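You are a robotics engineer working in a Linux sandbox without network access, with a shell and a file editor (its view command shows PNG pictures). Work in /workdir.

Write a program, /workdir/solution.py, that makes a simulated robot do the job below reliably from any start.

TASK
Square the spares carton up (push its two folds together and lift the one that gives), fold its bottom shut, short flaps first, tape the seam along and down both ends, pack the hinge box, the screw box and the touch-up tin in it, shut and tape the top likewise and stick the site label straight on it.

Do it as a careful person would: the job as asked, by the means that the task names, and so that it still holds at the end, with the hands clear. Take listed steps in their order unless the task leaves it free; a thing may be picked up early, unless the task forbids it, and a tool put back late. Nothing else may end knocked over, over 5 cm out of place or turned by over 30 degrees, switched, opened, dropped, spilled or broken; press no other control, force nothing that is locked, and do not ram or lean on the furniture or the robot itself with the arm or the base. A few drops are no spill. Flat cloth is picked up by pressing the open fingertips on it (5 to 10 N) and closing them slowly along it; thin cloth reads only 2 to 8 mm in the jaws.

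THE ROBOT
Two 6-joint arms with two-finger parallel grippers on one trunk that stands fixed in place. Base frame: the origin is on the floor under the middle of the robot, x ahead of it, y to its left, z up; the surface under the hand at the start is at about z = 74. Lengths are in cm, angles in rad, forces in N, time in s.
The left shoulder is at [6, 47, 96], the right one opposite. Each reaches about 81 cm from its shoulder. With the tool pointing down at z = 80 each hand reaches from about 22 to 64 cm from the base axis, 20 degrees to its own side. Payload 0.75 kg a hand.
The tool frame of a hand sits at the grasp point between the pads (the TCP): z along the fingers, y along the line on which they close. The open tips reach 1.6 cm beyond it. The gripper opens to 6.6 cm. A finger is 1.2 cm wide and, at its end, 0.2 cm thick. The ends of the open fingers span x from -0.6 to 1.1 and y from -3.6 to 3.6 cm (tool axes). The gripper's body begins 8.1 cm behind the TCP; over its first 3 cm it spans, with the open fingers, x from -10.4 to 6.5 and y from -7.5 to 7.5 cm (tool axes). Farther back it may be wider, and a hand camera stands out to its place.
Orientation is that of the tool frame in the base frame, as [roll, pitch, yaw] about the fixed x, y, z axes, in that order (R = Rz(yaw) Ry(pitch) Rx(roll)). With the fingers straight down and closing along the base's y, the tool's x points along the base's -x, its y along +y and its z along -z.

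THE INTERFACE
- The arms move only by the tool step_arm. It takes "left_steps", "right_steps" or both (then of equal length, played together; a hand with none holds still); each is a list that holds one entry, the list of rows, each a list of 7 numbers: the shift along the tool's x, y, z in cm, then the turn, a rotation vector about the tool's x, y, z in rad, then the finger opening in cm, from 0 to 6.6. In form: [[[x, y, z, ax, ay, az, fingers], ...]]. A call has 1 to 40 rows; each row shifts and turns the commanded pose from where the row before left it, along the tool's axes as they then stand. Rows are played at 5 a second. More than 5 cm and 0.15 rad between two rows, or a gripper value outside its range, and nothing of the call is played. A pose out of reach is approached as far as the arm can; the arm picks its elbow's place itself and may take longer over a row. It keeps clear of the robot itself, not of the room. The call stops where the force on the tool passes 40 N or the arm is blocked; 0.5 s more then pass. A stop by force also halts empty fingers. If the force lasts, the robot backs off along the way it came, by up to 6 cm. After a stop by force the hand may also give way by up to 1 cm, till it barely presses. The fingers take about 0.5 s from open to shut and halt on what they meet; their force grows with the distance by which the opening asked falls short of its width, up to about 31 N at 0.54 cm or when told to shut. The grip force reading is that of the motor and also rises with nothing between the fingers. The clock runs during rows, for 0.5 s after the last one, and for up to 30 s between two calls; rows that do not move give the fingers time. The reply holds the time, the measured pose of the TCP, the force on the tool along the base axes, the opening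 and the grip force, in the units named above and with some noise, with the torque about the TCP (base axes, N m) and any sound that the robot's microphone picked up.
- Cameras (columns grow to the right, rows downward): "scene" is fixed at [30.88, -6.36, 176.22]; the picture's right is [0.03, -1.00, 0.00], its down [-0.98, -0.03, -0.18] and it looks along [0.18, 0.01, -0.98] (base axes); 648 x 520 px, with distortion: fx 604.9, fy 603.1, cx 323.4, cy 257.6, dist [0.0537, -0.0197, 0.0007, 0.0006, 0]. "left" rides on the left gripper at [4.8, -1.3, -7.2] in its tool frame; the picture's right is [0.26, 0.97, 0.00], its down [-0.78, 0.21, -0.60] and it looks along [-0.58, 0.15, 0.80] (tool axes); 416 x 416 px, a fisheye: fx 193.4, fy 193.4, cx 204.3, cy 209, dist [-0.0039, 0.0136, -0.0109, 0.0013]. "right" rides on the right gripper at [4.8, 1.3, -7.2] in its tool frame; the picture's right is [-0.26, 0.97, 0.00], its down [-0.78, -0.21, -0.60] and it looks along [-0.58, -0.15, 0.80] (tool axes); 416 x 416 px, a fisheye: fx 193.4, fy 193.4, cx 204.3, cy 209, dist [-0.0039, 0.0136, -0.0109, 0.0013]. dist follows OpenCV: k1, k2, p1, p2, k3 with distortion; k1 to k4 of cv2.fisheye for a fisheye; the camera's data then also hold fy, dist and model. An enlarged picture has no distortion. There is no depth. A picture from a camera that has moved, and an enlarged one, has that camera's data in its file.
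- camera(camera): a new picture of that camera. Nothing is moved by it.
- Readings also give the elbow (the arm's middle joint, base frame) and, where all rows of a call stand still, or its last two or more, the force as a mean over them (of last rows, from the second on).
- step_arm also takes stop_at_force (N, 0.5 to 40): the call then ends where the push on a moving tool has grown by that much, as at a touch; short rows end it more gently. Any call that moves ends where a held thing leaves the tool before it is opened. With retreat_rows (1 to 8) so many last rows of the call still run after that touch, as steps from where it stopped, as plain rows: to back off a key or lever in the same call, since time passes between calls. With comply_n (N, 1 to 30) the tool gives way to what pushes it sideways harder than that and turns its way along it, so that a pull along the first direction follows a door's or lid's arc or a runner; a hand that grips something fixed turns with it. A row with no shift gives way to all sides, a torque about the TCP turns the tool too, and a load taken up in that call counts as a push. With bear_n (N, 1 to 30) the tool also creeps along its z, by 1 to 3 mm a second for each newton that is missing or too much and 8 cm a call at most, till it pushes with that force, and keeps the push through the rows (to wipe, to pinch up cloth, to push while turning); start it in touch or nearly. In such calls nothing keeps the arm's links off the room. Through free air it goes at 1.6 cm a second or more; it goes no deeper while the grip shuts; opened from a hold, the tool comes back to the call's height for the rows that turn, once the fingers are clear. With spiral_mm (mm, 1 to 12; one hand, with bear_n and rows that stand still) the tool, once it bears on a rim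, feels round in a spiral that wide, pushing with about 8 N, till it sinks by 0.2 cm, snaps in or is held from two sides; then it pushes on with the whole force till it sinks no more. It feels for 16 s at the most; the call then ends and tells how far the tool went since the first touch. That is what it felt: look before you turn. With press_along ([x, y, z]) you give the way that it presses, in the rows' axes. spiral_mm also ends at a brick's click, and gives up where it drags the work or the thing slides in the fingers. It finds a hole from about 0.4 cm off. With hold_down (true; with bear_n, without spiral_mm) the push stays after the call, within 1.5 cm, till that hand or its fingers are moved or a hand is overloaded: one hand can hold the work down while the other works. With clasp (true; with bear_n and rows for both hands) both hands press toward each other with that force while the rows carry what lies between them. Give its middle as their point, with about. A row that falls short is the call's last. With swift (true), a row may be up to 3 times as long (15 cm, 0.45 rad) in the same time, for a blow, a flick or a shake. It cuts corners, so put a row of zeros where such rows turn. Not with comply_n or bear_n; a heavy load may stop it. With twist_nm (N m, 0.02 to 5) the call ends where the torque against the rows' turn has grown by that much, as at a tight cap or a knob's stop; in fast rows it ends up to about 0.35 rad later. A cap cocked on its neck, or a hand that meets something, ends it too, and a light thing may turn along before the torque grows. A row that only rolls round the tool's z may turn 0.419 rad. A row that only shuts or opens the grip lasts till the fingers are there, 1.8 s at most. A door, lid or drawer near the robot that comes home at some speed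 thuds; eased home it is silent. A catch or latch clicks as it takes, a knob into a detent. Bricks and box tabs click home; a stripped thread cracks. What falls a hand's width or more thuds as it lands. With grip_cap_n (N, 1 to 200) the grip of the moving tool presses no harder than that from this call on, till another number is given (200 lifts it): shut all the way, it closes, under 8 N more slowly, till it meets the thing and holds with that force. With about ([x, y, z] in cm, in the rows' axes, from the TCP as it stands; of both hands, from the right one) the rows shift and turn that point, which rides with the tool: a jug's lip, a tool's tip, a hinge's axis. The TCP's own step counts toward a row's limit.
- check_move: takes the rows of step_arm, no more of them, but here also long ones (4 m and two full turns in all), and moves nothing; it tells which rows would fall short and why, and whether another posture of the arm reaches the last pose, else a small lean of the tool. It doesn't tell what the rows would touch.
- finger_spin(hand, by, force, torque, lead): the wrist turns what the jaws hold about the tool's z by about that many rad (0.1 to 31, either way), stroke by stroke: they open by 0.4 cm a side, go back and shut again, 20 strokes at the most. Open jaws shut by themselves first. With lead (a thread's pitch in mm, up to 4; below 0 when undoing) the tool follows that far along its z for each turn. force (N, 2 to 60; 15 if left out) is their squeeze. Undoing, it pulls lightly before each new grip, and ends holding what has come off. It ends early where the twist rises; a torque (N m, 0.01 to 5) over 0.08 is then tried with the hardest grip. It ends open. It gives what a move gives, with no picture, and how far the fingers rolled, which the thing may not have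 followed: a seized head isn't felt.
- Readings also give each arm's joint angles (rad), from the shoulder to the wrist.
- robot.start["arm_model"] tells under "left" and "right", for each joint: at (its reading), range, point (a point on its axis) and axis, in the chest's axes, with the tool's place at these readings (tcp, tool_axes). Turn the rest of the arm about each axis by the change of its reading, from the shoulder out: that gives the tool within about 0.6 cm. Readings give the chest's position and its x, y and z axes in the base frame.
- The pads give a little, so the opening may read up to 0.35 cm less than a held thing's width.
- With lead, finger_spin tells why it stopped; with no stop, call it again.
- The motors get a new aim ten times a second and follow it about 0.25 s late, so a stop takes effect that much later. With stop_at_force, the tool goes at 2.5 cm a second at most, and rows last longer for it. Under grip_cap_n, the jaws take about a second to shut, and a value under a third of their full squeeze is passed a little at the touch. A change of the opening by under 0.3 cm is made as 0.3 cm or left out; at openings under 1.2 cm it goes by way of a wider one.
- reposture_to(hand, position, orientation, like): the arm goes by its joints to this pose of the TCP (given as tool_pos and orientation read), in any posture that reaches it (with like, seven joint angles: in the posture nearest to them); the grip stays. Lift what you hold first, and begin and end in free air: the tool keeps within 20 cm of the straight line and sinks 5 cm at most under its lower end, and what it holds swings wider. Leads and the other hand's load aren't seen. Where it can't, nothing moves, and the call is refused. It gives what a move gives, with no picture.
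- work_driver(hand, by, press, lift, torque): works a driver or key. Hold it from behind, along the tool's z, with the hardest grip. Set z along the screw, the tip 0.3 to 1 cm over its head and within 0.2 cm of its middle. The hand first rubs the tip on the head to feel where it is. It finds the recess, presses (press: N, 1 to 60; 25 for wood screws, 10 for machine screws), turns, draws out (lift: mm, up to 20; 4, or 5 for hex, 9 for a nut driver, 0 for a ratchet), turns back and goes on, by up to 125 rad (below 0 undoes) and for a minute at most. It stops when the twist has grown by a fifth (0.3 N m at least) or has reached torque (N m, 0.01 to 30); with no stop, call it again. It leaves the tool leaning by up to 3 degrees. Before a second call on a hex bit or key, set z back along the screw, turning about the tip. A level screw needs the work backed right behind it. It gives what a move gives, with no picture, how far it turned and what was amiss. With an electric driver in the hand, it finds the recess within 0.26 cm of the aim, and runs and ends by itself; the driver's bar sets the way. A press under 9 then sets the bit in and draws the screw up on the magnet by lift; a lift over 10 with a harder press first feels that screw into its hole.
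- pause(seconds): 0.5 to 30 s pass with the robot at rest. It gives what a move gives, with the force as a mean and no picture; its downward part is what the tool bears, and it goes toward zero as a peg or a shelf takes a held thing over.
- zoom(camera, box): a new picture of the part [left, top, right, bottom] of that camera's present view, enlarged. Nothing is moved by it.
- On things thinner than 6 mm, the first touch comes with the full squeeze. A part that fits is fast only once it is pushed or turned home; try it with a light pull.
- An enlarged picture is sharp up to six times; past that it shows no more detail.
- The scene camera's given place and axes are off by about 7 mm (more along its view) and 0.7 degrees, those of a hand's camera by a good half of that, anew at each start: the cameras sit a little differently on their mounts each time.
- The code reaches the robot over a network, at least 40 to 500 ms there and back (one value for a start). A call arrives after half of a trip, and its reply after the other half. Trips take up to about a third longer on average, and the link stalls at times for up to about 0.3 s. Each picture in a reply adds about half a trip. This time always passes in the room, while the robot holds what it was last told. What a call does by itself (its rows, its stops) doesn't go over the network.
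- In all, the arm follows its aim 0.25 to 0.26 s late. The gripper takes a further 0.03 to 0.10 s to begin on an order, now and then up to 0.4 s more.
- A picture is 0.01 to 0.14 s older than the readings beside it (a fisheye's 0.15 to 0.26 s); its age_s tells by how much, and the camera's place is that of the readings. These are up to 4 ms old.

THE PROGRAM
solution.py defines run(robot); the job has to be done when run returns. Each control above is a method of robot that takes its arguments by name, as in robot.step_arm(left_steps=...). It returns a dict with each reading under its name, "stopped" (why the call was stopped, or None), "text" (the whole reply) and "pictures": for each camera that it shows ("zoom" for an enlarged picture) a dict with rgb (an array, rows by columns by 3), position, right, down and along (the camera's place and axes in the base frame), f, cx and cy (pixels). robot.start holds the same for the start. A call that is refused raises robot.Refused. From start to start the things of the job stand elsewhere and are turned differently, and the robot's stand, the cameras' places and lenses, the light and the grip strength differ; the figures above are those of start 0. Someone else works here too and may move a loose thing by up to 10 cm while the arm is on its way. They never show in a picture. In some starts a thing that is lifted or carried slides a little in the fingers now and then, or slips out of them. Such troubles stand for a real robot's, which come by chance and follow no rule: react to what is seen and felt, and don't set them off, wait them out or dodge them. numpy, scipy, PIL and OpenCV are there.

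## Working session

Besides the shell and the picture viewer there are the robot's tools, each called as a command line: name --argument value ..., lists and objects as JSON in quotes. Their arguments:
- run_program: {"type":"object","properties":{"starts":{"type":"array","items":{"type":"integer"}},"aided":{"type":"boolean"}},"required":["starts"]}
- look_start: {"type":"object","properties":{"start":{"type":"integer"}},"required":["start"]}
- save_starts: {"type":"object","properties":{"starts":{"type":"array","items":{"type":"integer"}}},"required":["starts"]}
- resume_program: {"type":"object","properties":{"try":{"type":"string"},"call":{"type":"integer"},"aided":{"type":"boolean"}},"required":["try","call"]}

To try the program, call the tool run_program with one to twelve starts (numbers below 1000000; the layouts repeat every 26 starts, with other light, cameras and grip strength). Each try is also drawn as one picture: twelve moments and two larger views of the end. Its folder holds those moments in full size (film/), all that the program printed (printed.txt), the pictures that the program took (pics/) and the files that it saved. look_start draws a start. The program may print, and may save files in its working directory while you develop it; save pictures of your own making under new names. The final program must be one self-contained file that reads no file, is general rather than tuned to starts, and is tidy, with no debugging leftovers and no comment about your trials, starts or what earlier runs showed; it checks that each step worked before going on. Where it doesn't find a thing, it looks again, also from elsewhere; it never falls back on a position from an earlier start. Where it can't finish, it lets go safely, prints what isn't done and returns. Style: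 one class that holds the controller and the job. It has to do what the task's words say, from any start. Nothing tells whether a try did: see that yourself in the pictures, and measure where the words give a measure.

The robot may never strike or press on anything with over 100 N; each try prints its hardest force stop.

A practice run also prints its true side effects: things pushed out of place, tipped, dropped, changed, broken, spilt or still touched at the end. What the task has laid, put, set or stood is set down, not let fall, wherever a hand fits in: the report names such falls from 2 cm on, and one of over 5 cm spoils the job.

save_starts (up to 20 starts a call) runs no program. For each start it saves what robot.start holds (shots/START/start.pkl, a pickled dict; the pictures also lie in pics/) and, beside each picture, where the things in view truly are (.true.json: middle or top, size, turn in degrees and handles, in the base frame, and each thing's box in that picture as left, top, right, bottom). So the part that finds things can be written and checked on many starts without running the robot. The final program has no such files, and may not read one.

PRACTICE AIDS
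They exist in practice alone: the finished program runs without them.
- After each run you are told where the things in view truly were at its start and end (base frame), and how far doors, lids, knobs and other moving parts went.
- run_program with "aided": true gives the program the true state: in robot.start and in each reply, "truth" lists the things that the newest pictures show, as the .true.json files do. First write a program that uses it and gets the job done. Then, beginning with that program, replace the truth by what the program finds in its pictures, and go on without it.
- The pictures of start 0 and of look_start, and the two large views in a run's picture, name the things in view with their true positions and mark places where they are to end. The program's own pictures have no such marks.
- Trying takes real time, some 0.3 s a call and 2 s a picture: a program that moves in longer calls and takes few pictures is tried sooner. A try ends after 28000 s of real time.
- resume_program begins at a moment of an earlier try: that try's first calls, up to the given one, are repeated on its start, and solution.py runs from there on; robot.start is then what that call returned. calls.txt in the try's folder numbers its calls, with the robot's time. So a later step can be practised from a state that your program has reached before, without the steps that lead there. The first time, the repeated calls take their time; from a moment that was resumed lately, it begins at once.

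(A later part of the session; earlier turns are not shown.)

```bash
cd /workdir/src && cat 10_geom.py 20_shapes.py 25_scripts.py
```

```text
"""Makes up, packs, tapes and labels the spares carton with two arms.

Lengths are in cm, forces in N; joint angles are in rad, all other angles in degrees.
"""
import contextlib
import functools
import itertools
import math
import re

import cv2
import numpy as np
from scipy.optimize import least_squares
from scipy.spatial.transform import Rotation

# ---------------------------------------------------------------- poses

X, Y, Z = np.eye(3)
TABLE = 74.0


def sin(angle):
    return math.sin(math.radians(angle))


def cos(angle):
    return math.cos(math.radians(angle))


def wrap(angle, period=360):
    return (angle + period / 2) % period - period / 2


def norm(v):
    return np.linalg.norm(v, axis=-1)


def unit(v):
    return np.asarray(v, float) / norm(v)


def Rx(angle):
    c, s = cos(angle), sin(angle)
    return np.array([[1.0, 0, 0], [0, c, -s], [0, s, c]])


def Ry(angle):
    c, s = cos(angle), sin(angle)
    return np.array([[c, 0, s], [0, 1.0, 0], [-s, 0, c]])


def Rz(angle):
    c, s = cos(angle), sin(angle)
    return np.array([[c, -s, 0], [s, c, 0], [0, 0, 1.0]])


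def rotvec(R):
    return Rotation.from_matrix(R).as_rotvec()


def rotation(vector):
    return cv2.Rodrigues(np.asarray(vector, float))[0]


def axes(z, x):
    """The rotation with this z axis whose x axis is nearest to x."""
    z = unit(z)
    y = unit(np.cross(z, x))
    return np.column_stack([np.cross(y, z), y, z])


def pose(position=(0, 0, 0), R=np.eye(3)):
    T = np.eye(4)
    T[:3, :3], T[:3, 3] = R, position
    return T


def offset(error):
    """The small move that a shift and a rotation vector make."""
    return pose(error[:3], rotation(error[3:]))


def placed(spot, z=TABLE):
    """The frame of a spot (x, y, yaw) at a height."""
    return pose([spot[0], spot[1], z], Rz(spot[2]))


def change(spot, other):
    """How far two spots differ, a turn of five degrees counting as a centimetre."""
    return norm([spot[0] - other[0], spot[1] - other[1], wrap(spot[2] - other[2]) / 5])


def inv(T):
    return pose(-T[:3, :3].T @ T[:3, 3], T[:3, :3].T)


def app(T, points):
    return np.asarray(points, float) @ T[:3, :3].T + T[:3, 3]


def shifted(T, step):
    return pose(T[:3, 3] + step, T[:3, :3])


def back(T, distance):
    return shifted(T, -distance * T[:3, 2])


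def blend(A, B, t):
    R = A[:3, :3] @ rotation(rotvec(A[:3, :3].T @ B[:3, :3]) * t)
    return pose(A[:3, 3] + t * (B[:3, 3] - A[:3, 3]), R)


def apart(A, B):
    """Distance and turn (rad) between two poses."""
    turn = math.acos(min(1, max(-1, ((A[:3, :3] * B[:3, :3]).sum() - 1) / 2)))
    return float(norm(B[:3, 3] - A[:3, 3])), turn


def tip_at(point, R, tip=(0, 0, 1.6)):
    """The tool pose that brings a point of the hand, the fingertips by default, to this place."""
    return pose(np.asarray(point, float) - R @ np.array(tip, float), R)


DOWN = axes(-Z, -X)

# ---------------------------------------------------------------- the arms

HANDS = ('left', 'right')
SIDE = {'left': 1, 'right': -1}
OTHER = {'left': 'right', 'right': 'left'}
UPPER_ARM, FOREARM, HAND, CRANK = 30.59, 30.0, 20.0, 0.1974
LIMITS = np.array([[-3.05, 3.05], [-1.815, 1.2217], [0.035, 3.106], [-3.054, 3.054], [-1.8326, 2.199], [-3.054, 3.054]])
STIFFNESS = np.array([72.0, 320.0, 260.0, 75.0, 100.0, 12.0])  # N m per rad
TRAIL_UP = np.array([3, 8, 7, 5, 5, 6]) / 1000  # how far friction holds each joint back
TRAIL_DOWN = np.array([3, 6, 10, 5, 5, 6]) / 1000
SWEEP = np.array([50, 45, 35, 15, 20, 8.0])  # how far each joint moves the hand, per rad


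def shoulder(hand):
    return np.array([6.0, 47.0 * SIDE[hand], 96.0])


def footing(hand, error):
    """What an arm's being set a little off on its stand does to its poses."""
    return pose(shoulder(hand)) @ offset(error[6:12]) @ pose(-shoulder(hand))


def links(hand, q):
    """Tool pose, elbow and wrist at these joint angles."""
    a = np.degrees(q)
    R = Rz(-SIDE[hand] * a[0])
    elbow = shoulder(hand) + R @ Ry(a[1] + math.degrees(CRANK))[:, 2] * UPPER_ARM
    R = R @ Ry(a[1] + a[2])
    wrist = elbow + R[:, 2] * FOREARM
    R = R @ Rz(-SIDE[hand] * a[3]) @ Ry(a[4]) @ Rz(-SIDE[hand] * a[5])
    return pose(wrist + R[:, 2] * HAND, R), elbow, wrist


def fk(hand, q):
    return links(hand, q)[0]


def ik(hand, T, flipped=False):
    """Joint angles with the wrist bent down or flipped over, and the reach that the arm has to spare."""
    m, s = -SIDE[hand], -1 if flipped else 1
    w = T[:3, 3] - T[:3, 2] * HAND - shoulder(hand)
    spare = UPPER_ARM + FOREARM - math.sqrt(w @ w)
    d = min(max(UPPER_ARM + FOREARM - spare, 1), UPPER_ARM + FOREARM - 1e-6)
    head, lean = math.atan2(w[1], w[0]), math.atan2(math.hypot(w[0], w[1]), w[2])
    upper = lean - math.acos((UPPER_ARM ** 2 + d * d - FOREARM ** 2) / (2 * UPPER_ARM * d)) - CRANK
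    fore = lean + math.acos((FOREARM ** 2 + d * d - UPPER_ARM ** 2) / (2 * FOREARM * d))
    W = (Rz(math.degrees(head)) @ Ry(math.degrees(fore))).T @ T[:3, :3]
    return np.array([m * head, upper, fore - upper, m * math.atan2(s * W[1, 2], s * W[0, 2]),
                     s * math.acos(max(-1, min(1, W[2, 2]))), m * math.atan2(s * W[2, 1], -s * W[2, 0])]), spare


def ik_near(hand, T, near):
    q, spare = ik(hand, T, near[4] < 0)
    return near + wrap(q - near, 2 * math.pi), spare


def give(hand, q, force, point):
    """How far the joints yield when this point of the hand exerts this force (both in tool axes)."""
    if not force.any():
        return np.zeros(6)
    T = fk(hand, q)
    lever = np.array([app(fk(hand, q + d), point) - app(T, point) for d in np.eye(6) * 1e-4]) * 100
    return lever @ (T[:3, :3] @ force) / STIFFNESS


def strength(hand, q, weight):
    """How much farther out the shoulder could still lift the arm with this weight."""
    T, _, wrist = links(hand, q)
    return 67.5 - 2.7 * weight - (0.63, 0.37) @ norm((np.array([wrist, T[:3, 3]]) - shoulder(hand))[:, :2])


def finger_balls(jaw):
    """The fingers as balls (x, y, z, radius) in the tool frame."""
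    finger = np.array([(0.2, 0.1, 1.1, 0.6), (0.1, 0.3, 0.2, 0.85), (-0.2, 0.5, -1.0, 1.25), (-0.6, 0.8, -2.7, 1.7), (-1.1, 1.8, -5.6, 2.7)])
    finger[:, 1] += jaw / 2
    return np.vstack([finger, finger * [1, -1, 1, 1]])


def hand_balls(hand, jaw):
    eye = -1.3 * SIDE[hand]
    rail = [(0, y, -9.5, 1.7) for y in (-5.8, -3, 0, 3, 5.8)]
    body = [(-7.4, 0, -11.9, 3.7), (-4, 0, -12.5, 2.2), (4.8, eye, -8.2, 1.8), (3.2, eye, -10.5, 2.0), (0, 0, -13, 3.7), (0, 0, -17, 3.7)]
    return np.vstack([finger_balls(jaw), rail, body])


def carried(T, balls):
    return np.column_stack([app(T, balls[:, :3]), balls[:, 3]])


def block(T, size):
    """An obstacle, which is a list of boxes: one of this size about the frame T."""
    return [(inv(T), np.asarray(size, float) / 2)]


def gaps(balls, obstacle):
    d = np.array([np.abs(app(T, balls[:, :3])) - half for T, half in obstacle])
    return (norm(np.maximum(d, 0)) + np.minimum(d.max(axis=2), 0)).min(axis=0) - balls[:, 3]


def gap(balls, obstacle):
    return float(gaps(balls, obstacle).min())


def gap_between(a, b):
    return float((norm(a[:, None, :3] - b[None, :, :3]) - a[:, None, 3] - b[None, :, 3]).min())


STAND = {'table': block(pose([60, 0, 64]), [200, 200, 20]), 'plate': block(pose([0, 0, 80.75]), [39, 140, 6.5]),
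         'mast': block(pose([-14, 0, 110]), [12, 16, 120]),
         'shoulders': [box for hand in HANDS for box in block(pose(shoulder(hand) - 4 * Z), [16, 16, 21])]}
FIXED = ('plate', 'label', 'leaflet', 'gun')  # what the work has to keep clear of
NO_LOAD = {'balls': np.zeros((0, 4)), 'point': np.array([0, 0, 1.6]), 'weight': 0.0, 'middle': np.zeros(3), 'dip': 1.1}
REST = np.array([0.2, -0.45, 1.85, 0.0, 1.55, 0.0])

# ---------------------------------------------------------------- the things

GOODS = {'hinge box': (11.5, 5.2, 3.6), 'screw box': (7.2, 4.8, 3.8), 'tin': (5.1, 5.1, 4.0)}
RIM = {'inverted': 92.8, 'upright': 84.4}  # height of the upper long flaps' creases
LABEL_HEIGHT = 81.5
HANDLE = np.array([-3.45, -1.75, 2.3])  # where the gun is held


def part(colour, middle, size, rounded=False):
    return colour, pose(middle), np.array(size) / 2, rounded


def moved(T, parts):
    return [(colour, T @ frame, half, rounded) for colour, frame, half, rounded in parts]


def wall(rim, i, corner=90):
    """A wall's frame at the rim: x along it, y inward, z up. In the rim's frame, x along the seam, the walls stand at +x, -x, +y, -y."""
    across = cos(corner) * X + sin(corner) * Y
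    middle, along = [(12 * X, across), (-12 * X, -across), (8.5 * across, -X), (-8.5 * across, X)][i]
    inward = np.array([-along[1], along[0], 0])
    return rim @ pose(middle - 0.2 * inward, np.column_stack([along, inward, Z]))


def flap(rim, i, angle, corner=90):
    """The frame of a wall's upper flap, z from the crease to the tip; it is shut at 90."""
    return wall(rim, i, corner) @ pose(-0.4 * Z * (i < 2), Rx(-angle))


def tube(corner, upper=(0, 0, 0, 0), lower=0):
    parts = []
    for i in range(4):
        length, crease = (17, 4.7) if i < 2 else (24, 5.1)
        middle = wall(pose(-5.1 * Z), i, corner)
        parts += moved(middle, [part('card', (0, 0, 0), (length, 0.4, 2 * crease))])
        for end, angle in ((1, upper[i]), (-1, lower)):
            splayed = i > 1 and angle == 0 and min(upper) > 89
            parts += moved(middle @ pose(end * crease * Z, Rx(-end * angle)),
                           [part('any' if splayed else 'card', (0, 0, 4.3 * end), (length - 0.6, 0.4, 8.6))])
    return parts


def hull(rim, top, bottom, corner=90):
    """Points all over the carton's walls between two heights from the rim."""
    sheet = np.array([(a, 0, z) for a in np.linspace(-1, 1, 6) for z in np.linspace(bottom, top, 6)])
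    return np.vstack([app(wall(rim, i, corner), sheet * [8.7 if i < 2 else 12.2, 1, 1]) for i in range(4)])


def footprint(spot):
    """The part of the standing carton that has to be over the table."""
    return app(placed(spot), [(x, y, 0) for x in (-7.5, 7.5) for y in (-4.5, 4.5)])


def lying(spot):
    """The bottom's rim as the carton lies on a long wall; the spot is that wall's, yaw along the tube, then the corner angle."""
    return placed(spot) @ pose([-5.1, -8.5 * cos(spot[3]), 0.4 + 8.5 * sin(spot[3])], np.column_stack([Y, -Z, -X]))


def slipped(slip):
    """The gun's frame after it has slid along and across its handle and swung between the pads."""
    return pose(HANDLE + [slip[0], 0, slip[1]], Ry(slip[2])) @ pose(-HANDLE)


def printed(colour, size, band):
    """A box with a coloured band (middle, size) on its white lid."""
    return [part('any', (0, 0, size[2] / 2), size), part('white', (0, 0, size[2]), (*size[:2], 0.02)),
            part(colour, (*band[0], size[2]), (*band[1], 0.04))]


SHAPES = {
    'flat': [part('face', (0, -17, 1.35), (10.1, 24, 0.02)), part('face', (0, -16.85, 1.35), (27.3, 23.7, 0.02))]
    + moved(pose([0, -5, 1.35], Rx(-2)), [part('face', (0, 8.5, 0), (9.4, 17, 0.02)), part('face', (0, 8.3, 0), (26.55, 16.6, 0.02))]),
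    'hinge box': printed('blue', GOODS['hinge box'], ((0, 1.89), (11.45, 1.42))),
    'screw box': printed('red', GOODS['screw box'], ((2.59, 0), (2.03, 4.8))),
    'tin': [part('green', (0, 0, 4), (3.53, 3.53, 0.02), True)],
    'gun': [part('red', (3.65, 0.9, 5.5), (7.56, 7.56, 0.02), True), part('orange', (3.65, 0.9, 5.3), (11, 11, 0.02), True),
            part('red', (-8.7, -1.75, 2.8), (12.9, 2.05, 3.2))],
    'leaflet': [part('paper', (1, 0, 0.3), (2, 42, 0.02)), part('any', (7, 0, 0.3), (10, 50, 0.02))],
    'label': [part('pale', (0, 0, 7.5), (11.5, 7.7, 0.02)), part('dark', (2.6, 0, 3.7), (11.8, 12, 7.4))],
    'hanging label': moved(pose((RIM['upright'] - TABLE + 7.8) * Z, Ry(35)), [part('plain', (5.7, 0, 0), (11.4, 7.6, 0.02))]),
    'stuck label': [part('plain', (5.7, 0, RIM['upright'] - TABLE), (11.4, 7.6, 0.02))],
}
BULK = {'gun': [((-8.5, -1.75, 0), (13.6, 2.4, 9.6)), ((11, -3.5, 0), (9, 6, 11.6)),
                *(((3.65, 0.9, 0), (*size, 11.6)) for size in ((11, 5), (8.6, 8.6), (5, 11)))],
        'leaflet': [((13 + 5 * i, 0, 0), (26, 42, 14 + 13.2 * i)) for i in range(4)],
        'label': [((2.6, 0, 0), (11.8, 12, 15)), ((0, 0, 0), (11.5, 7.7, 15))], 'tin': [((0, 0, 2), (4.8, 4.8, 4))]}


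def shape(name, spot):
    """A thing's parts: colour, frame, half sizes and whether it is a disc."""
    if name == 'lying':
        return moved(lying(spot), tube(spot[3]))
    if name == 'slip':
        return moved(slipped(spot), SHAPES['gun'])
    if name in RIM:
        return moved(placed(spot, RIM[name]), tube(spot[3], spot[4:], 90 * (name == 'upright')))
    return moved(placed(spot), SHAPES[name])


def bulk(name, spot):
    """The room that a thing takes up, as an obstacle."""
    frame = placed(spot)
    if name in BULK:
        return [box for middle, size in BULK[name] for box in block(frame @ pose(middle), size)]
    signs = np.array(list(itertools.product((-1, 1), repeat=3)))
    corners = np.vstack([app(inv(frame) @ p[1], signs * p[2]) for p in shape(name, spot)])
    low, high = corners.min(axis=0) * [1, 1, 0], corners.max(axis=0)
    return block(frame @ pose((low + high) / 2), high - low)


CARTON = ('flat', 'lying', 'inverted', 'upright')
SEARCH = {'flat': ((44, -13, 0), 22), 'label': ((57, 14, 0), 22), 'leaflet': ((68, -20, 0), 18), 'gun': ((49, -55, 0), 20),
          **dict.fromkeys(GOODS, ((44, 18, 0), 30))}  # the part of the bench in which each thing is first looked for
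TURNS = {'flat': range(-48, 49, 4), 'label': range(-60, 61, 6), 'leaflet': range(-20, 21, 2), 'gun': range(-54, 61, 6),
         'hinge box': range(0, 360, 10), 'screw box': range(0, 360, 12), 'tin': [0]}


# ---------------------------------------------------------------- the moves
#
# A script is a list of steps. A step holds the arguments of Packer.move. With 'free' its hand finds its own way
# to the pose; 'passes' gives points that the work passes through, 'rests' those on which it comes to stand.
# 'settle' names hands that are then in free air, 'feel' those on the table, 'holding' those with card in their jaws;
# 'sound' is what must be heard, 'load' what the hand carries from this step on.

REMARKS = ('passes', 'rests', 'holding', 'sound', 'settle', 'feel', 'load')
BLADE = np.array([0, -3.3, 1.6])  # the end of a pad of the open hand
ROLLER = np.array([14.1, -5.2, 3.1])
GUN_BALLS = np.array([(3.65, 0.9, 2.9, 6), (10.5, -2.5, 2.9, 2.9), (14.1, -5.2, 1.5, 1.4), (14.1, -5.2, 4.7, 1.4), (-13.5, -1.75, 2.8, 1.9)])
LABEL_LOAD = dict(NO_LOAD, balls=np.array([(x, -0.27 * z, z, 1.8) for x in (-2.5, 2.5) for z in (5, 10)]))
LABEL_START = np.array([4.1, -4.2, 0])  # over which point of the lid the label's near edge hangs at first
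ROLLS = (72, -72, 62, -62, 50, -50)  # how far the gun may be rolled before it is lifted
TWISTS = (0, 5, -5, 10, -10, 15, -15)  # and how far it may be turned on the table
NEAR_GUN = ('plate', 'carton', 'leaflet')
DEEPEST = {'inverted': 135, 'upright': 127}  # how far the short flaps can be bent in
< truncated lines 375-569 >
...turn [dict(left=hands('left', start, 0, 6), jaws={'left': 4}, free=True), dict(right=hands('right', start, 0, 6), jaws={'right': 4}, free=True),
            dict(both(hands, start), speed=8),
            dict(jaws=opened(0), wait=3, grip_cap_n=200, holding=HANDS),
            dict(both(lambda hand, spot: hands(hand, spot, lift), *way), speed=10,
                 passes=np.vstack([hull(placed(spot, RIM[state]), 8.6, bottom) for spot in way[1:]])),
            dict(both(lambda hand, spot: hands(hand, spot, 0.1), end), speed=4, rests=footprint(end)),
            dict(jaws=opened(3.5), wait=3),
            dict(both(lambda hand, away: hands(hand, end, 0, away), 6))]


def tucking(rim, rest):
    """The right hand's spread fingers hold both short flaps down while the left hand folds the left long flap over them."""
    def pinch(angle):
        return pinching(flap(rim, 3, angle), 9.5, 6.3, 65)

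    def wedge(up, across=-2, lean=12):
        return rim @ tip_at([0, across, up], axes(-Z * cos(lean) - Y * sin(lean), Y))
    flare = (8.95 - 8.6 * sin(rest)) / math.tan(math.radians(21))
    return [dict(left=back(pinch(0), 6), jaws={'left': 4}, free=True), dict(right=wedge(10, 0), jaws={'right': 3.5}, free=True),
            dict(left=pinch(0), speed=8),
            dict(jaws={'left': 0}, wait=3, grip_cap_n=200, holding=['left']),
            dict(right=[wedge(4), wedge(8.6 * cos(rest) - 0.4 - flare)], speed=8),
            dict(jaws={'right': 6.6}, wait=4),
            dict(right=wedge(-flare - 1.2), speed=3),
            dict(left=[pinch(angle) for angle in (11, 22, 33)], push={'left': -5 * Z}, speed=5, holding=['left']),
            dict(jaws={'right': 3}, push={'left': -2.5 * Z}, wait=2),
            dict(right=[wedge(-1.5, 0.5, 4), wedge(11, 1.5)], speed=10),
            dict(right=nudging(rim, 2, -25, 1, out=9), jaws={'right': 0}, free=True),
            dict(left=[pinch(angle) for angle in (46, 59, 71)], push={'left': -2.5 * Z}, speed=6),
            dict(left=[pinch(angle) for angle in (55, 40)], push=unloaded('left'), speed=6),
            dict(jaws={'left': 3}, wait=3),
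            dict(left=back(pinch(40), 6))]


def closing(rim, lean=45, swing=0):
    """Folds both long flaps down and leaves the left hand's spread fingers holding them; lean and swing are the right hand's."""
    def left(*angles):
        return [nudging(rim, 3, angle, swing=35) for angle in angles]

    def right(*angles):
        return [nudging(rim, 2, angle, 1, lean, swing) for angle in angles]

    def backing(away):
        return shifted(nudging(rim, 2, 0, 1, lean, swing, -1.2), away * across)

    def straddle(angle):
        return tip_at(app(flap(rim, 3, angle), [5, -0.3, 6.3]) + 2.45 * across, rim[:3, :3] @ axes(-X - Z, -Z), (0.6, 0, 1.6))
    across = rim[:3, 1]
    return [dict(left=left(-5)[0], jaws={'left': 0}, free=True), dict(right=backing(3), jaws={'right': 0}, free=True),
            dict(left=left(15, 30, 45, 60, 75, 90), right=[backing(1), backing(0)], speed=6),
            dict(push={'left': -22 * Z}),
            dict(right=[backing(1.5), *right(-12, 3)], speed=8),
            dict(right=right(20, 35, 50, 65, 80, 90), speed=6,
                 push={'right': [-a * across - b * Z for a, b in ((6, 2), (6, 4), (5, 6), (3, 8), (1, 9), (0, 18))],
                       'left': [a * across - 22 * Z for a in (3, 3, 3, 2, 0, 0)]}),
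            dict(left=left(75, 60, 35, 15), push=unloaded('left'), speed=8),
            dict(left=[shifted(left(15)[0], 4 * Z), shifted(straddle(30), 6 * Z), straddle(30)], jaws={'left': 4.6}),
            dict(left=[straddle(angle) for angle in (50, 65, 80, 90)], speed=6,
                 push={'left': [a * across - b * Z for a, b in ((1, 1), (2, 4), (1, 8), (0, 12))]}),
            dict(right=back(right(90)[0], 8), push={'right': 0 * Z, 'left': -26 * Z})]


def taping(state, spot, grip, far, near, swing=0):
    """Rolls the gun up the far end, along the seam and down the near end; the left hand keeps the carton still.

    Far and near are its slopes at the two ends. It has to lie well back there, or the push would prise the jaws open.
    Swing brings the wrist nearer at the far end.
    """
    def roller(along, up, slope, tilt=0):
        R = Rz(np.interp(along, (-11, -5), (-swing, 0))) @ Rx(tilt) @ axes(Y, -X * cos(slope) - Z * sin(slope))
        return rim @ tip_at([along, 0, up], R, ROLLER) @ grip

    def lifted(*marks):
        return dict(right=[roller(*mark) for mark in marks], push=unloaded('right'), speed=6)

    def pressed(force, marks, sound='rip'):
        return [dict(right=roller(*mark), push={'right': rim[:3, :3] @ force}, speed=5, sound=sound) for mark in marks]

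    def seam(first, last):
        return pressed(-8 * Z, [(min(cell + 0.4, 1.06 * cell + 0.6), 1.3, 79 - cell) for cell in range(first, last + 1, 2)])

    def end(along, depth):
        slope = max(min(near, 15), near - 3 * (TAILS[state] - depth))
        return along, -depth, slope, np.clip(1.3 * (slope - 15), 0, 16)
    rim = placed(spot, RIM[state])
    hold = nudging(rim, 3, 90, 3, 52, 10, 2.5)
    return [dict(right=roller(-16, -5, far - 12), free=True, load=gun_load(grip)),
            dict(lifted((-14.4, -TAILS[state] - 0.4, far - 3)), settle=['right']),
            *pressed(7 * X, [(-13.6, up, far) for up in (-TAILS[state] - 0.2, -2, -0.3)]),
            lifted((-13.9, -0.3, far - 2), (-14, 2.2, far - 14), (-12.4, 2.5, 105), (-11.2, 2.4, 90)),
            *seam(-11, -3),
            dict(push=unloaded('left')),
            dict(left=back(hold, 5), jaws={'left': 0}, free=True), dict(left=hold, speed=8),
            dict(push={'left': -26 * Z}),
            *seam(-1, 11),
            lifted((11.7, 1.9, 67), (14.4, 2, 35), end(14.6, 0.6)),
            *pressed(-7 * X, [end(13.6, depth) for depth in (0.6, 2.2)]), *pressed(-7 * X, [end(13.6, TAILS[state])], ''),
            dict(lifted(end(13.9, TAILS[state]), (17, -2, 42), (21, 0, 55), (19, 4, 62)), sound='snap'),
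            dict(push=unloaded('left')), dict(left=back(hold, 7))]


def gun_grip(turn=0):
    """The hand on the gun's handle, close to the roll, in the gun's frame."""
    return pose(HANDLE, Rz(turn) @ Rx(180))


def tipped(spot, roll, up=0):
    """The gun rolled on to its edge and drawn within reach. Lifted flat, it would swing nose down between the pads."""
    way = (shoulder('right') - placed(spot)[:3, 3]) * [1, 1, 0]
    step = abs(sin(roll)) * (6.1 * Z + max(0, norm(way) - 44) * unit(way)) + up * Z
    return shifted(placed(spot) @ pose((HANDLE - Rx(roll) @ HANDLE) * Y, Rx(roll)), step)


def fetching(spot, turn, roll):
    """The right hand takes the gun, rolls it on to its edge and lifts it."""
    grip = gun_grip(turn)
    return [dict(right=tipped(spot, 0, 10) @ grip, jaws={'right': 5.5}, free=True), dict(right=tipped(spot, 0, 6) @ grip, speed=8, settle=['right']),
            dict(right=tipped(spot, 0) @ grip, speed=8, stop_at_force=18),
            dict(jaws={'right': 0}, wait=3, grip_cap_n=200),
            dict(right=[tipped(spot, share * roll) @ grip for share in (0.25, 0.5, 0.75, 1)] + [tipped(spot, roll, 8) @ grip], speed=8, load=gun_load(grip))]


def returning(spot, grip, roll):
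    """Lays the gun down where it was."""
    return [dict(right=tipped(spot, roll, 8) @ grip, free=True),
            dict(right=[tipped(spot, share * roll, 0.3) @ grip for share in (1, 0.75, 0.5, 0.25, 0)], speed=8),
            dict(right=tipped(spot, 0) @ grip, load=NO_LOAD),
            dict(jaws={'right': 5.5}, wait=3),
            dict(right=tipped(spot, 0, 10) @ grip)]


def gun_load(grip):
    held = inv(grip)
    return {'balls': carried(held, GUN_BALLS), 'point': app(held, ROLLER), 'weight': 3.5, 'middle': app(held, [2, 0, 2.9]), 'dip': 0.4}


def taking(name, spot, hold, draw, tilt):
    """The left hand takes one of the goods with this hold and lifts it, after drawing it aside. Tilted, it reaches farther."""
    T = placed(spot, TABLE + abs(tilt) / 30) @ hold @ pose(tilt / 64 * Y, Rx(tilt))
    box = np.array(list(itertools.product(np.linspace(-0.5, 0.5, 5), (-0.5, 0.5), (0.5, 1)))) * GOODS[name]
    return [dict(left=shifted(T, 9 * Z), jaws={'left': 6.6}, free=True), dict(left=shifted(T, 4.5 * Z), speed=8, settle=['left']),
            dict(left=T, speed=8, stop_at_force=18),
            dict(jaws={'left': 0}, wait=6, grip_cap_n=15),
            dict(left=[shifted(T, draw + 0.6 * Z), shifted(T, draw + 8 * Z)], speed=10, passes=app(placed(spot), box) + draw + 2 * Z)]


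def goods_hold(along, turn, pitch):
    return pose(R=Rz(turn)) @ pose([along, 0, 2.4], axes(X * sin(pitch) - Z * cos(pitch), -X))


def goods_load(name, hold):
    length, width, height = GOODS[name]
    balls = np.array([(x, 0, height / 2, 0.58 * width) for x in np.linspace(width - length, length - width, 3) / 2])
    return dict(NO_LOAD, balls=carried(inv(hold), balls), weight=1.5)


def setting_down(way, width):
    """The left hand lowers what it holds through these poses, lets go and goes back the same way."""
    return [dict(left=way[0], free=True), dict(left=way[1:-1], speed=10), dict(left=way[-1], speed=4),
            dict(left=way[-1], jaws={'left': width + 1.1}, wait=3, load=NO_LOAD),
            dict(left=[back(way[-1], 3), *way[-3::-1]], speed=10)]


def parking(name, spot, hold):
    return setting_down([placed(spot, TABLE + up) @ hold for up in (8, 5, 2, 0.15)], GOODS[name][1])


def packing(name, spot, height=2.4):
    """Lowers one of the goods, held at this height over its bottom, between the upright flaps."""
    def hand(share, up):
        along, roll = np.multiply(PLACES[name], share)
        place = [along, -1.4, up + height * cos(roll) + GOODS[name][1] / 2 * abs(sin(roll))]
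        return placed(spot, TABLE + 1) @ pose(place, Ry(-roll) @ Rz(-90) @ axes(X * sin(PITCH) - Z * cos(PITCH), -X))
    return setting_down([hand(0, 20), hand(0.3, 12), hand(0.9, 6), hand(1, 2), hand(1, 0)], GOODS[name][1])


def peeling(spot, turn):
    """The left hand takes the label by the end that overhangs its feeder and draws it off."""
    def hand(away, up, short=0):
        return back(placed(spot, LABEL_HEIGHT) @ pose([-4.55 - away, 0, up], Rz(turn) @ axes(X * cos(20) - Z * sin(20), Y)), 1.6 + short)
    return [dict(left=hand(0, 0, 7), jaws={'left': 2.6}, free=True), dict(left=hand(0, 0, 2), speed=5, settle=['left']), dict(left=hand(0, 0), speed=4),
            dict(jaws={'left': 0}, wait=3, grip_cap_n=200),
            dict(left=[hand(2, 0.3), hand(5, 0.8), hand(9, 2), hand(12, 5)], speed=6),
            dict(left=hand(12, 14), speed=8, load=LABEL_LOAD)]


def clasping(hand, pivot, roll, slope, away=0.0, twist=0):
    """The hand against a long wall of the shut carton, which is rolled about the line between the hands."""
    inward = SIDE[hand] * Y
    R = Ry(twist) @ axes(inward * cos(slope) - Z * sin(slope), Z)
    return pivot @ pose(R=Ry(roll)) @ tip_at(-inward * (8.9 + away + 0.6 * abs(sin(slope))), R)


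def sliding(start, end):
    """Slides the shut, inverted carton between both hands; along its seam it follows them only while it turns."""
    def hands(hand, spot, away=0):
        pivot = placed(spot, RIM['inverted'] - 6) @ pose(4 * SIDE[hand] * X)
        return clasping(hand, pivot, *((np.clip(180 - spot[2], 0, 25), 55) if hand == 'left' else (0, 35)), away)
    way = np.linspace(start[:3], end[:3], 3)
    way[1, 2] = min(way[1, 2], end[2] - 12)
    return [dict(left=hands('left', start, 3), jaws={'left': 5.5}, free=True), dict(right=hands('right', start, 3), jaws={'right': 5.5}, free=True),
            dict(both(hands, *way), speed=5, passes=hull(placed(end), 18.8, 0), rests=footprint(end)),
            dict(both(lambda hand, away: hands(hand, end, away), 3))]


def flipping(start, end):
    """Clasps the inverted carton by its long walls, at its centre of mass, and turns it over in the air.

    The hands are crossed, so that all four fingertips bear and the carton cannot swing between two of them.
    """
    def hands(hand, frame, roll=0, away=0):
        twist = -45 * SIDE[hand]
        return clasping(hand, frame, roll, 8 * cos(roll + twist), away, twist)
    pivot, high, rolls = placed(start, RIM['inverted'] - 6.5), placed(end, 94), range(0, 181, 15)
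    swept = [hull(high @ pose(R=Ry(roll)) @ pose(6.5 * Z), 0, -18.8) for roll in rolls[::2]]
    return [dict(left=hands('left', pivot, 0, 2.5), jaws={'left': 5.5}, free=True), dict(right=hands('right', pivot, 0, 2.5), jaws={'right': 5.5}, free=True),
            dict(both(hands, pivot), speed=5),
            dict(push={hand: 11 * SIDE[hand] * pivot[:3, 1] for hand in HANDS}),
            dict(both(hands, shifted(pivot, 3.3 * Z)), speed=8),
            dict(both(lambda hand, roll: hands(hand, high, roll), *rolls), speed=10, passes=np.vstack(swept)),
            dict(both(lambda hand, height: hands(hand, placed(end, height), 180), 84, 80.7), speed=6,
                 rests=footprint(end), passes=hull(placed(end), 19, 0)),
            dict(push=unloaded(*HANDS)),
            dict(both(lambda hand, away: hands(hand, placed(end, 82), 180, away), 3), speed=6)]


def on_label(rim, along, across, up=0.0):
    """The right hand with its fingertips on the label."""
    return rim @ tip_at([along, LABEL_START[1] + across, up], axes(-Z * cos(33) - Y * sin(33), Y), (0.6, 0, 1.6))


def dabbing(rim, places):
    """Presses on the label at each of these places and stays on the last; rubbing would drag the carton along."""
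    marks = [(*place, *mark) for place in places for mark in ((1.2, 0), (0, 0), (0, 12), (0, 12), (0, 0), (1.2, 0))][:-2]
    return dict(right=[on_label(rim, *mark[:3]) for mark in marks], push={'right': [-mark[3] * Z for mark in marks]}, speed=7)


def labelling(rim, grip=np.eye(4)):
    """Lays the label on the lid, far end first, and lets go while the right hand holds it down; grip makes up for how it hangs."""
    def lay(along, up):
        return rim @ pose(LABEL_START + [along, 0, up]) @ grip @ pose(R=axes(-X * cos(20) - Z * sin(20), -Y))
    return [dict(left=lay(0, 11), free=True), dict(left=lay(0, 7.8), speed=6),
            dict(left=[lay(0, 5.5), lay(1, 3.5), lay(1.6, 1.2)], speed=4),
            dict(right=on_label(rim, -3.8, 0, 5), jaws={'right': 1.7}, free=True), dabbing(rim, [(-3.8, 0), (0, 0)]),
            dict(left=lay(1.6, 1.8), jaws={'left': 1.4}, wait=2, load=NO_LOAD),
            dict(left=lay(5, 1.8), speed=2), dict(left=[lay(7, 3), lay(9, 8)], speed=6),
            dict(right=[on_label(rim, 0, 0, up) for up in (0, 3)], push=unloaded('right'), speed=7)]


def smoothing(rim):
    """Presses the rest of the label down."""
    places = [(3.8, 0), (3.8, 2.5), (0, 2.5), (-3.8, 2.5), (-3.8, -2.5), (0, -2.5), (3.8, -2.5)]
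    return [dict(right=on_label(rim, 0, 0, 3), jaws={'right': 1.7}, free=True), dabbing(rim, places),
            dict(right=[on_label(rim, *places[-1], up) for up in (0, 8)], push=unloaded('right'), speed=8)]
```

```bash
cd /workdir/src && sed -n 17,216p 25_scripts.py
```

```text
NEAR_GUN = ('plate', 'carton', 'leaflet')
DEEPEST = {'inverted': 135, 'upright': 127}  # how far the short flaps can be bent in
RESTING = {state: 0.56 * (angle - 9.5) for state, angle in DEEPEST.items()}  # and where they spring back to
TAILS = {'inverted': 4.3, 'upright': 3.6}  # how far down the ends the tape gun's roller goes
NEAR = {'inverted': 14, 'upright': 23}  # the gun's usual slope at the near end
PLACES = {'hinge box': (-6.7, -17), 'screw box': (6.7, 17), 'tin': (0, 0)}  # where along the seam each is packed, and the hand's roll there
DRIFT = {'inverted': np.array([0.3, -1, 3.5]), 'upright': np.zeros(3)}  # how the carton gives way while its long flaps are folded
PITCH = 19  # the lean at which the hand's cameras fit between the long flaps
FLAP_OF = {'left': 0, 'right': 1}  # the short flap next to each hand while the seam runs across


def both(make, *values):
    """The poses of both hands for each of the values."""
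    return {hand: [make(hand, value) for value in values] for hand in HANDS}


def unloaded(*hands):
    return {hand: np.zeros(3) for hand in hands}


def opened(width, hands=HANDS):
    return {hand: width for hand in hands}


def pinching(frame, along, out, lean, side=1):
    """The hand with a flap between its pads, leaning along the crease."""
    return frame @ pose([along, 0, out], axes(-Z * cos(lean) - X * sin(lean), side * X))


def nudging(rim, i, angle, along=0, lean=45, swing=0, out=6.5):
    """The hand with its fingertips on the outside of a flap."""
    R = wall(rim, i)[:3, :3] @ Rz(swing) @ axes(Y * sin(lean) - Z * cos(lean), -Y)
    return tip_at(app(flap(rim, i, angle), [along, -0.2, out]), R, (0.6 * np.clip((angle + lean - 90) / 20, -1, 1), 0, 1.6))


def at_fold(spot, hand, across, up, lean, corner=-0.6, facing=1):
    """The hand beside the lying carton, leaning away from it, with a corner of its fingertips at this place."""
    inward = -SIDE[hand] * Y
    R = axes(inward * sin(lean) - Z * cos(lean), facing * inward)
    return placed(spot) @ tip_at([-1.5, across, up], R, (facing * corner, 0, 1.6))


def flat_points(spot):
    return hull(lying([*spot[:3], 2]), 8.6, -18.8, 2)


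def dragging(start, end, hands):
    """Presses on the flat carton and draws it along; it takes both hands to turn it."""
    def pressing(hand, spot, up=0):
        return tip_at(app(placed(spot), places[hand] + up * Z), axes([0.18, -0.22 * SIDE[hand], -1], -Rz(spot[2])[:, 0]))
    places, way = {'left': (-11, 9.5, 0.9), 'right': (-2, -17, 1.3) if 'left' in hands else (0, -9, 1.3)}, np.linspace(start, end, 4)
    return [*({hand: pressing(hand, start, 5), 'jaws': {hand: 0}, 'free': True} for hand in hands),
            dict({hand: [pressing(hand, start)] * 2 for hand in hands}, push=dict.fromkeys(hands, [0 * Z, -12 * Z]), speed=6),
            dict({hand: [pressing(hand, spot) for spot in way] for hand in hands}, speed=6, passes=np.vstack([flat_points(s) for s in way[1:]])),
            dict({hand: [pressing(hand, end, up) for up in (0, 5)] for hand in hands}, push=unloaded(*hands))]


def landing(hands, jaws):
    """Sets both hands' fingertips on the table, to feel its height; hands gives their poses at a height."""
    return [dict(left=hands('left', 6), jaws={'left': jaws[0]}, free=True), dict(right=hands('right', 6), jaws={'right': jaws[1]}, free=True),
            dict(both(hands, 1), speed=8, settle=HANDS),
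            dict(both(hands, 0), push=dict.fromkeys(HANDS, -12 * Z), speed=3, wait=1, feel=HANDS)]


def shifting(start, end, lean=20, facing=1):
    """Takes the flat carton by its two folds and slides it; lean and facing are the left hand's."""
    def beside(hand, spot, away, up):
        style = (lean, -0.6, facing) if hand == 'left' else (3, -0.6, -1)
        return at_fold(spot, hand, -8.5 + SIDE[hand] * (21.6 + away), up, *style)
    way = np.linspace(start[:3], end[:3], 4)
    return landing(lambda hand, up: beside(hand, start, 1.2, up), (5, 5)) + [
        dict(both(lambda hand, up: beside(hand, start, 1.2, up), 1), push=unloaded(*HANDS), speed=5),
        dict(both(lambda hand, away: beside(hand, start, away, 0.2), 1, 0), speed=4),
        dict(push={hand: -4 * SIDE[hand] * Rz(start[2])[:, 1] for hand in HANDS}),
        dict(both(lambda hand, spot: beside(hand, spot, 0, 0.2), *way), speed=7, passes=np.vstack([flat_points(s) for s in way])),
        dict(push=unloaded(*HANDS)),
        dict(both(lambda hand, up: beside(hand, end, 1.5, up), 0.7, 7))]


def blade(spot, across, up, lean=18):
    """The right hand with the end of one pad at this place by the lying carton's right fold; its other finger is over the carton."""
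    return placed(spot) @ tip_at([-1.5, across, up], axes(Y * sin(lean) - Z * cos(lean), -X), BLADE)


def arc(spot, angle, radius=16.8):
    """That pad in the groove of the right fold, as the wall under it stands at this angle."""
    return blade(spot, -12 - radius * cos(angle), 0.4 + radius * sin(angle), np.interp(angle, (10, 90), (18, 32)))


def swinging(spot, angles, forces=(5,), brace=(0, 0), **more):
    """Swings the right fold through these angles, bearing along its wall with these forces; the left hand pushes against that and down."""
    R = Rz(spot[2])
    pushes = [R @ Rx(-angle) @ (0, force, 2.5) for angle, force in zip(angles, itertools.cycle(forces))]
    return dict(right=[arc(spot, angle) for angle in angles], push={'right': pushes, 'left': -R @ (0, *brace)}, speed=6) | more


def squeezing(spot, height):
    """Pushes the flat carton's folds together, each at the height of its crease; that of the right one is given."""
    across = Rz(spot[2])[:, 1]
    return landing(lambda hand, up: at_fold(spot, hand, 13.6, up, 20) if hand == 'left' else blade(spot, -30.7, up), (4, 6.6)) + [
        dict(right=blade(spot, -29.8, height + 0.9), push=unloaded('right'), speed=4),
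        dict(right=blade(spot, -29.6, height + 0.2), speed=3, settle=['right']),
        dict(right=[blade(spot, -29.5, height), blade(spot, -28.5, height)], speed=2, steady=True, passes=flat_points(spot)),
        dict(push={'left': -12 * Z - 9 * across, 'right': 16 * across}, wait=1)]


def levering(spot):
    """Lifts the right fold while it is still pushed."""
    return [swinging(spot, (9, 16, 25, 35), (15, 12, 8, 5), (7, 12), speed=3)]


def lowering(spot):
    """Lays the lifted fold down again."""
    return [swinging(spot, (24, 13, 4), brace=(3, 8)),
            dict(push=unloaded(*HANDS)),
            dict(left=[at_fold(spot, 'left', 14.5, up, 20) for up in (1, 7)], right=[blade(spot, -31, up) for up in (2, 7)])]


def propping(spot):
    """Takes hold of a carton that has sunk back halfway."""
    return [dict(left=at_fold(spot, 'left', 14.5, 6, 20), jaws={'left': 4}, free=True), dict(right=arc(spot, spot[3], 21), jaws={'right': 6.6}, free=True),
            dict(left=at_fold(spot, 'left', 13.4, 0, 20), right=arc(spot, spot[3], 18), speed=5, settle=['right']),
            swinging(spot, [spot[3] - 0.5], brace=(4, 5), speed=3)]


def raising(start, aside):
    """Swings the right fold up and far beyond square, as the card springs back; to have room for that, the carton is pushed aside meanwhile."""
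    spot = np.r_[app(placed(start), -aside * Y)[:2], start[2]]
    home = ((spot, -24, 18), (spot, -20, 12), (spot, -15.3, 6.6), (start, -13.1, 6.8), (start, -20, 12), (start, -23, 23))
    return [swinging(start, [max(45, start[3])], brace=(5, 0), left=at_fold(start, 'left', 13.4, 0.1, 20)),
            swinging(spot, [56], brace=(7, 0), left=at_fold(spot, 'left', 13.1, 0, 40)),
            swinging(spot, (66, 78, 90), brace=(3, 8)),
            swinging(spot, [90]),
            dict(left=[at_fold(spot, 'left', 15, 1, 40), at_fold(spot, 'left', 30, 19, 30)]),
            swinging(spot, (100, 110, 120, 130, 137), passes=app(placed(spot), [(x, y, 2) for x in np.linspace(-13.7, 13.7, 6) for y in (12, 16, 20)])),
            swinging(spot, (128, 116, 104, 92)),
            dict(right=[arc(spot, 80, 17.1), arc(spot, 70, 18), blade(spot, -21, 22, 32)], push=unloaded('right'), speed=8),
            *[dict(right=[at_fold(place, 'right', across, up, 45, 0.6) for place, across, up in home], jaws={'right': 4}, speed=10)] * (aside > 0)]


def standing_up(spot, turn, end):
    """Pinches the short bottom flaps of the lying carton and stands it on its top flaps; turn is where it turns (x, y, lift)."""
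    def hands(hand, rim, angle, out=6, lean=38):
        return pinching(flap(rim, FLAP_OF[hand], angle, 93), 2.5 * SIDE[hand], out, -lean * SIDE[hand], SIDE[hand])

    def first(hand, away):
        place = app(flap(lying(spot), FLAP_OF[hand], 0, spot[3]), [2.5 * SIDE[hand], 0, 6])
        return back(pose(place, hands(hand, square, 0)[:3, :3]), away) @ pose(R=Ry(2.5 * away))

    def turned(angle):
        x, y, yaw = np.array([turn[0], turn[1], end[2] - 90]) + max(0, 1 - angle / 45) * (middle - [turn[0], turn[1], end[2] - 90])
        height = TABLE + 2 + 13.7 * sin(angle) + 8.9 * cos(angle) + turn[2] * sin(angle)
        return pose([x, y, height], Rz(yaw) @ Ry(angle)) @ pose(-5.1 * X, np.column_stack([Y, -Z, -X]))

    middle = np.r_[app(lying(spot), -5.1 * Z)[:2], spot[2]]
    square, down = lying([*middle, 90]), placed(end, RIM['inverted'] + 0.1)
    way = [turned(angle) for angle in range(15, 91, 15)] + [shifted(down, 1.2 * Z)]
    return [dict(left=first('left', 6), jaws={'left': 3.5}, free=True), dict(right=first('right', 6), jaws={'right': 3.5}, free=True),
            dict(both(first, 0), speed=6),
            dict(jaws=opened(0), wait=3, grip_cap_n=200, holding=HANDS),
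            dict(both(lambda hand, rim: hands(hand, rim, -10), turned(0)), speed=5),
            dict(both(lambda hand, rim: hands(hand, rim, -20), *way), speed=10, passes=np.vstack([hull(rim, 8.6, -18.8) for rim in way])),
            dict(both(lambda hand, angle: hands(hand, down, angle), -20, -5), speed=4, rests=footprint(end)),
            dict(jaws=opened(4), wait=3),
            dict(both(lambda hand, out: hands(hand, down, -5, out, 22), 11.5))]


def squaring(spot, aside):
    """All that is done to the carton where it lies, and a centimetre's play for the left hand, which works at full stretch."""
    return [dict(left=at_fold(spot, 'left', 12.6, -0.5, 20), free=True), *squeezing(spot, 1), *levering(spot),
            *raising(np.r_[spot, 35], max(0, float(aside))), *standing_up(np.r_[spot, 76], (38, -2, 0), (40, -2, 90))[:5]]


def creasing(state, spot):
    """Bends both short flaps in so far that they stay nearly shut; it takes the pads' grip to keep the tube from shearing."""
    def hands(hand, angle):
        side, pitch = SIDE[hand], np.interp(angle, (70, 115), (0, PITCH))
        R = wall(rim, FLAP_OF[hand], spot[3])[:3, :3] @ Rx(np.interp(angle, (0, 90), (12, 20)))
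        return tip_at(app(flap(rim, FLAP_OF[hand], angle, spot[3]), [-1.4 * side * pitch / PITCH, -0.2, 6.8]),
                      R @ axes(-side * X * sin(pitch) - Z * cos(pitch), side * X), (0, 2 * side, 1.6))

    def bending(angles):
        return {hand: [flap(rim, FLAP_OF[hand], angle)[:3, 1] * np.interp(angle, (first, 20, 135), (0, 3, 8)) for angle in angles] for hand in HANDS}
    rim, first = placed(spot, RIM[state]), min(5, *np.r_[spot, 0, 0][4:6]) - 13
    down, up = np.linspace(first, DEEPEST[state], 11), np.linspace(DEEPEST[state] - 15, 50, 5)
    return [dict(left=back(hands('left', first), 6), jaws={'left': 4}, free=True), dict(right=back(hands('right', first), 6), jaws={'right': 4}, free=True),
            dict(both(hands, *down), push=bending(down), speed=10),
            dict(both(hands, *up), push=bending([70, 20, first]), speed=10),
            dict(both(lambda hand, away: back(hands(hand, 50), away), 7))]


def carrying(state, start, end, lift):
    """Moves the carton by its upright long flaps."""
    def hands(hand, spot, up=0.0, away=0):
        return back(pinching(flap(placed(spot, RIM[state] + up), 2 + (hand == 'left'), 0), 4, 6.5, 35 if hand == 'left' else 10), away)
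    way, bottom = np.linspace(start[:3], end[:3], 5), TABLE - RIM[state]
    return [dict(left=hands('left', start, 0, 6), jaws={'left': 4}, free=True), dict(right=hands('right', start, 0, 6), jaws={'right': 4}, free=True),
            dict(both(hands, start), speed=8),
            dict(jaws=opened(0), wait=3, grip_cap_n=200, holding=HANDS),
            dict(both(lambda hand, spot: hands(hand, spot, lift), *way), speed=10,
```

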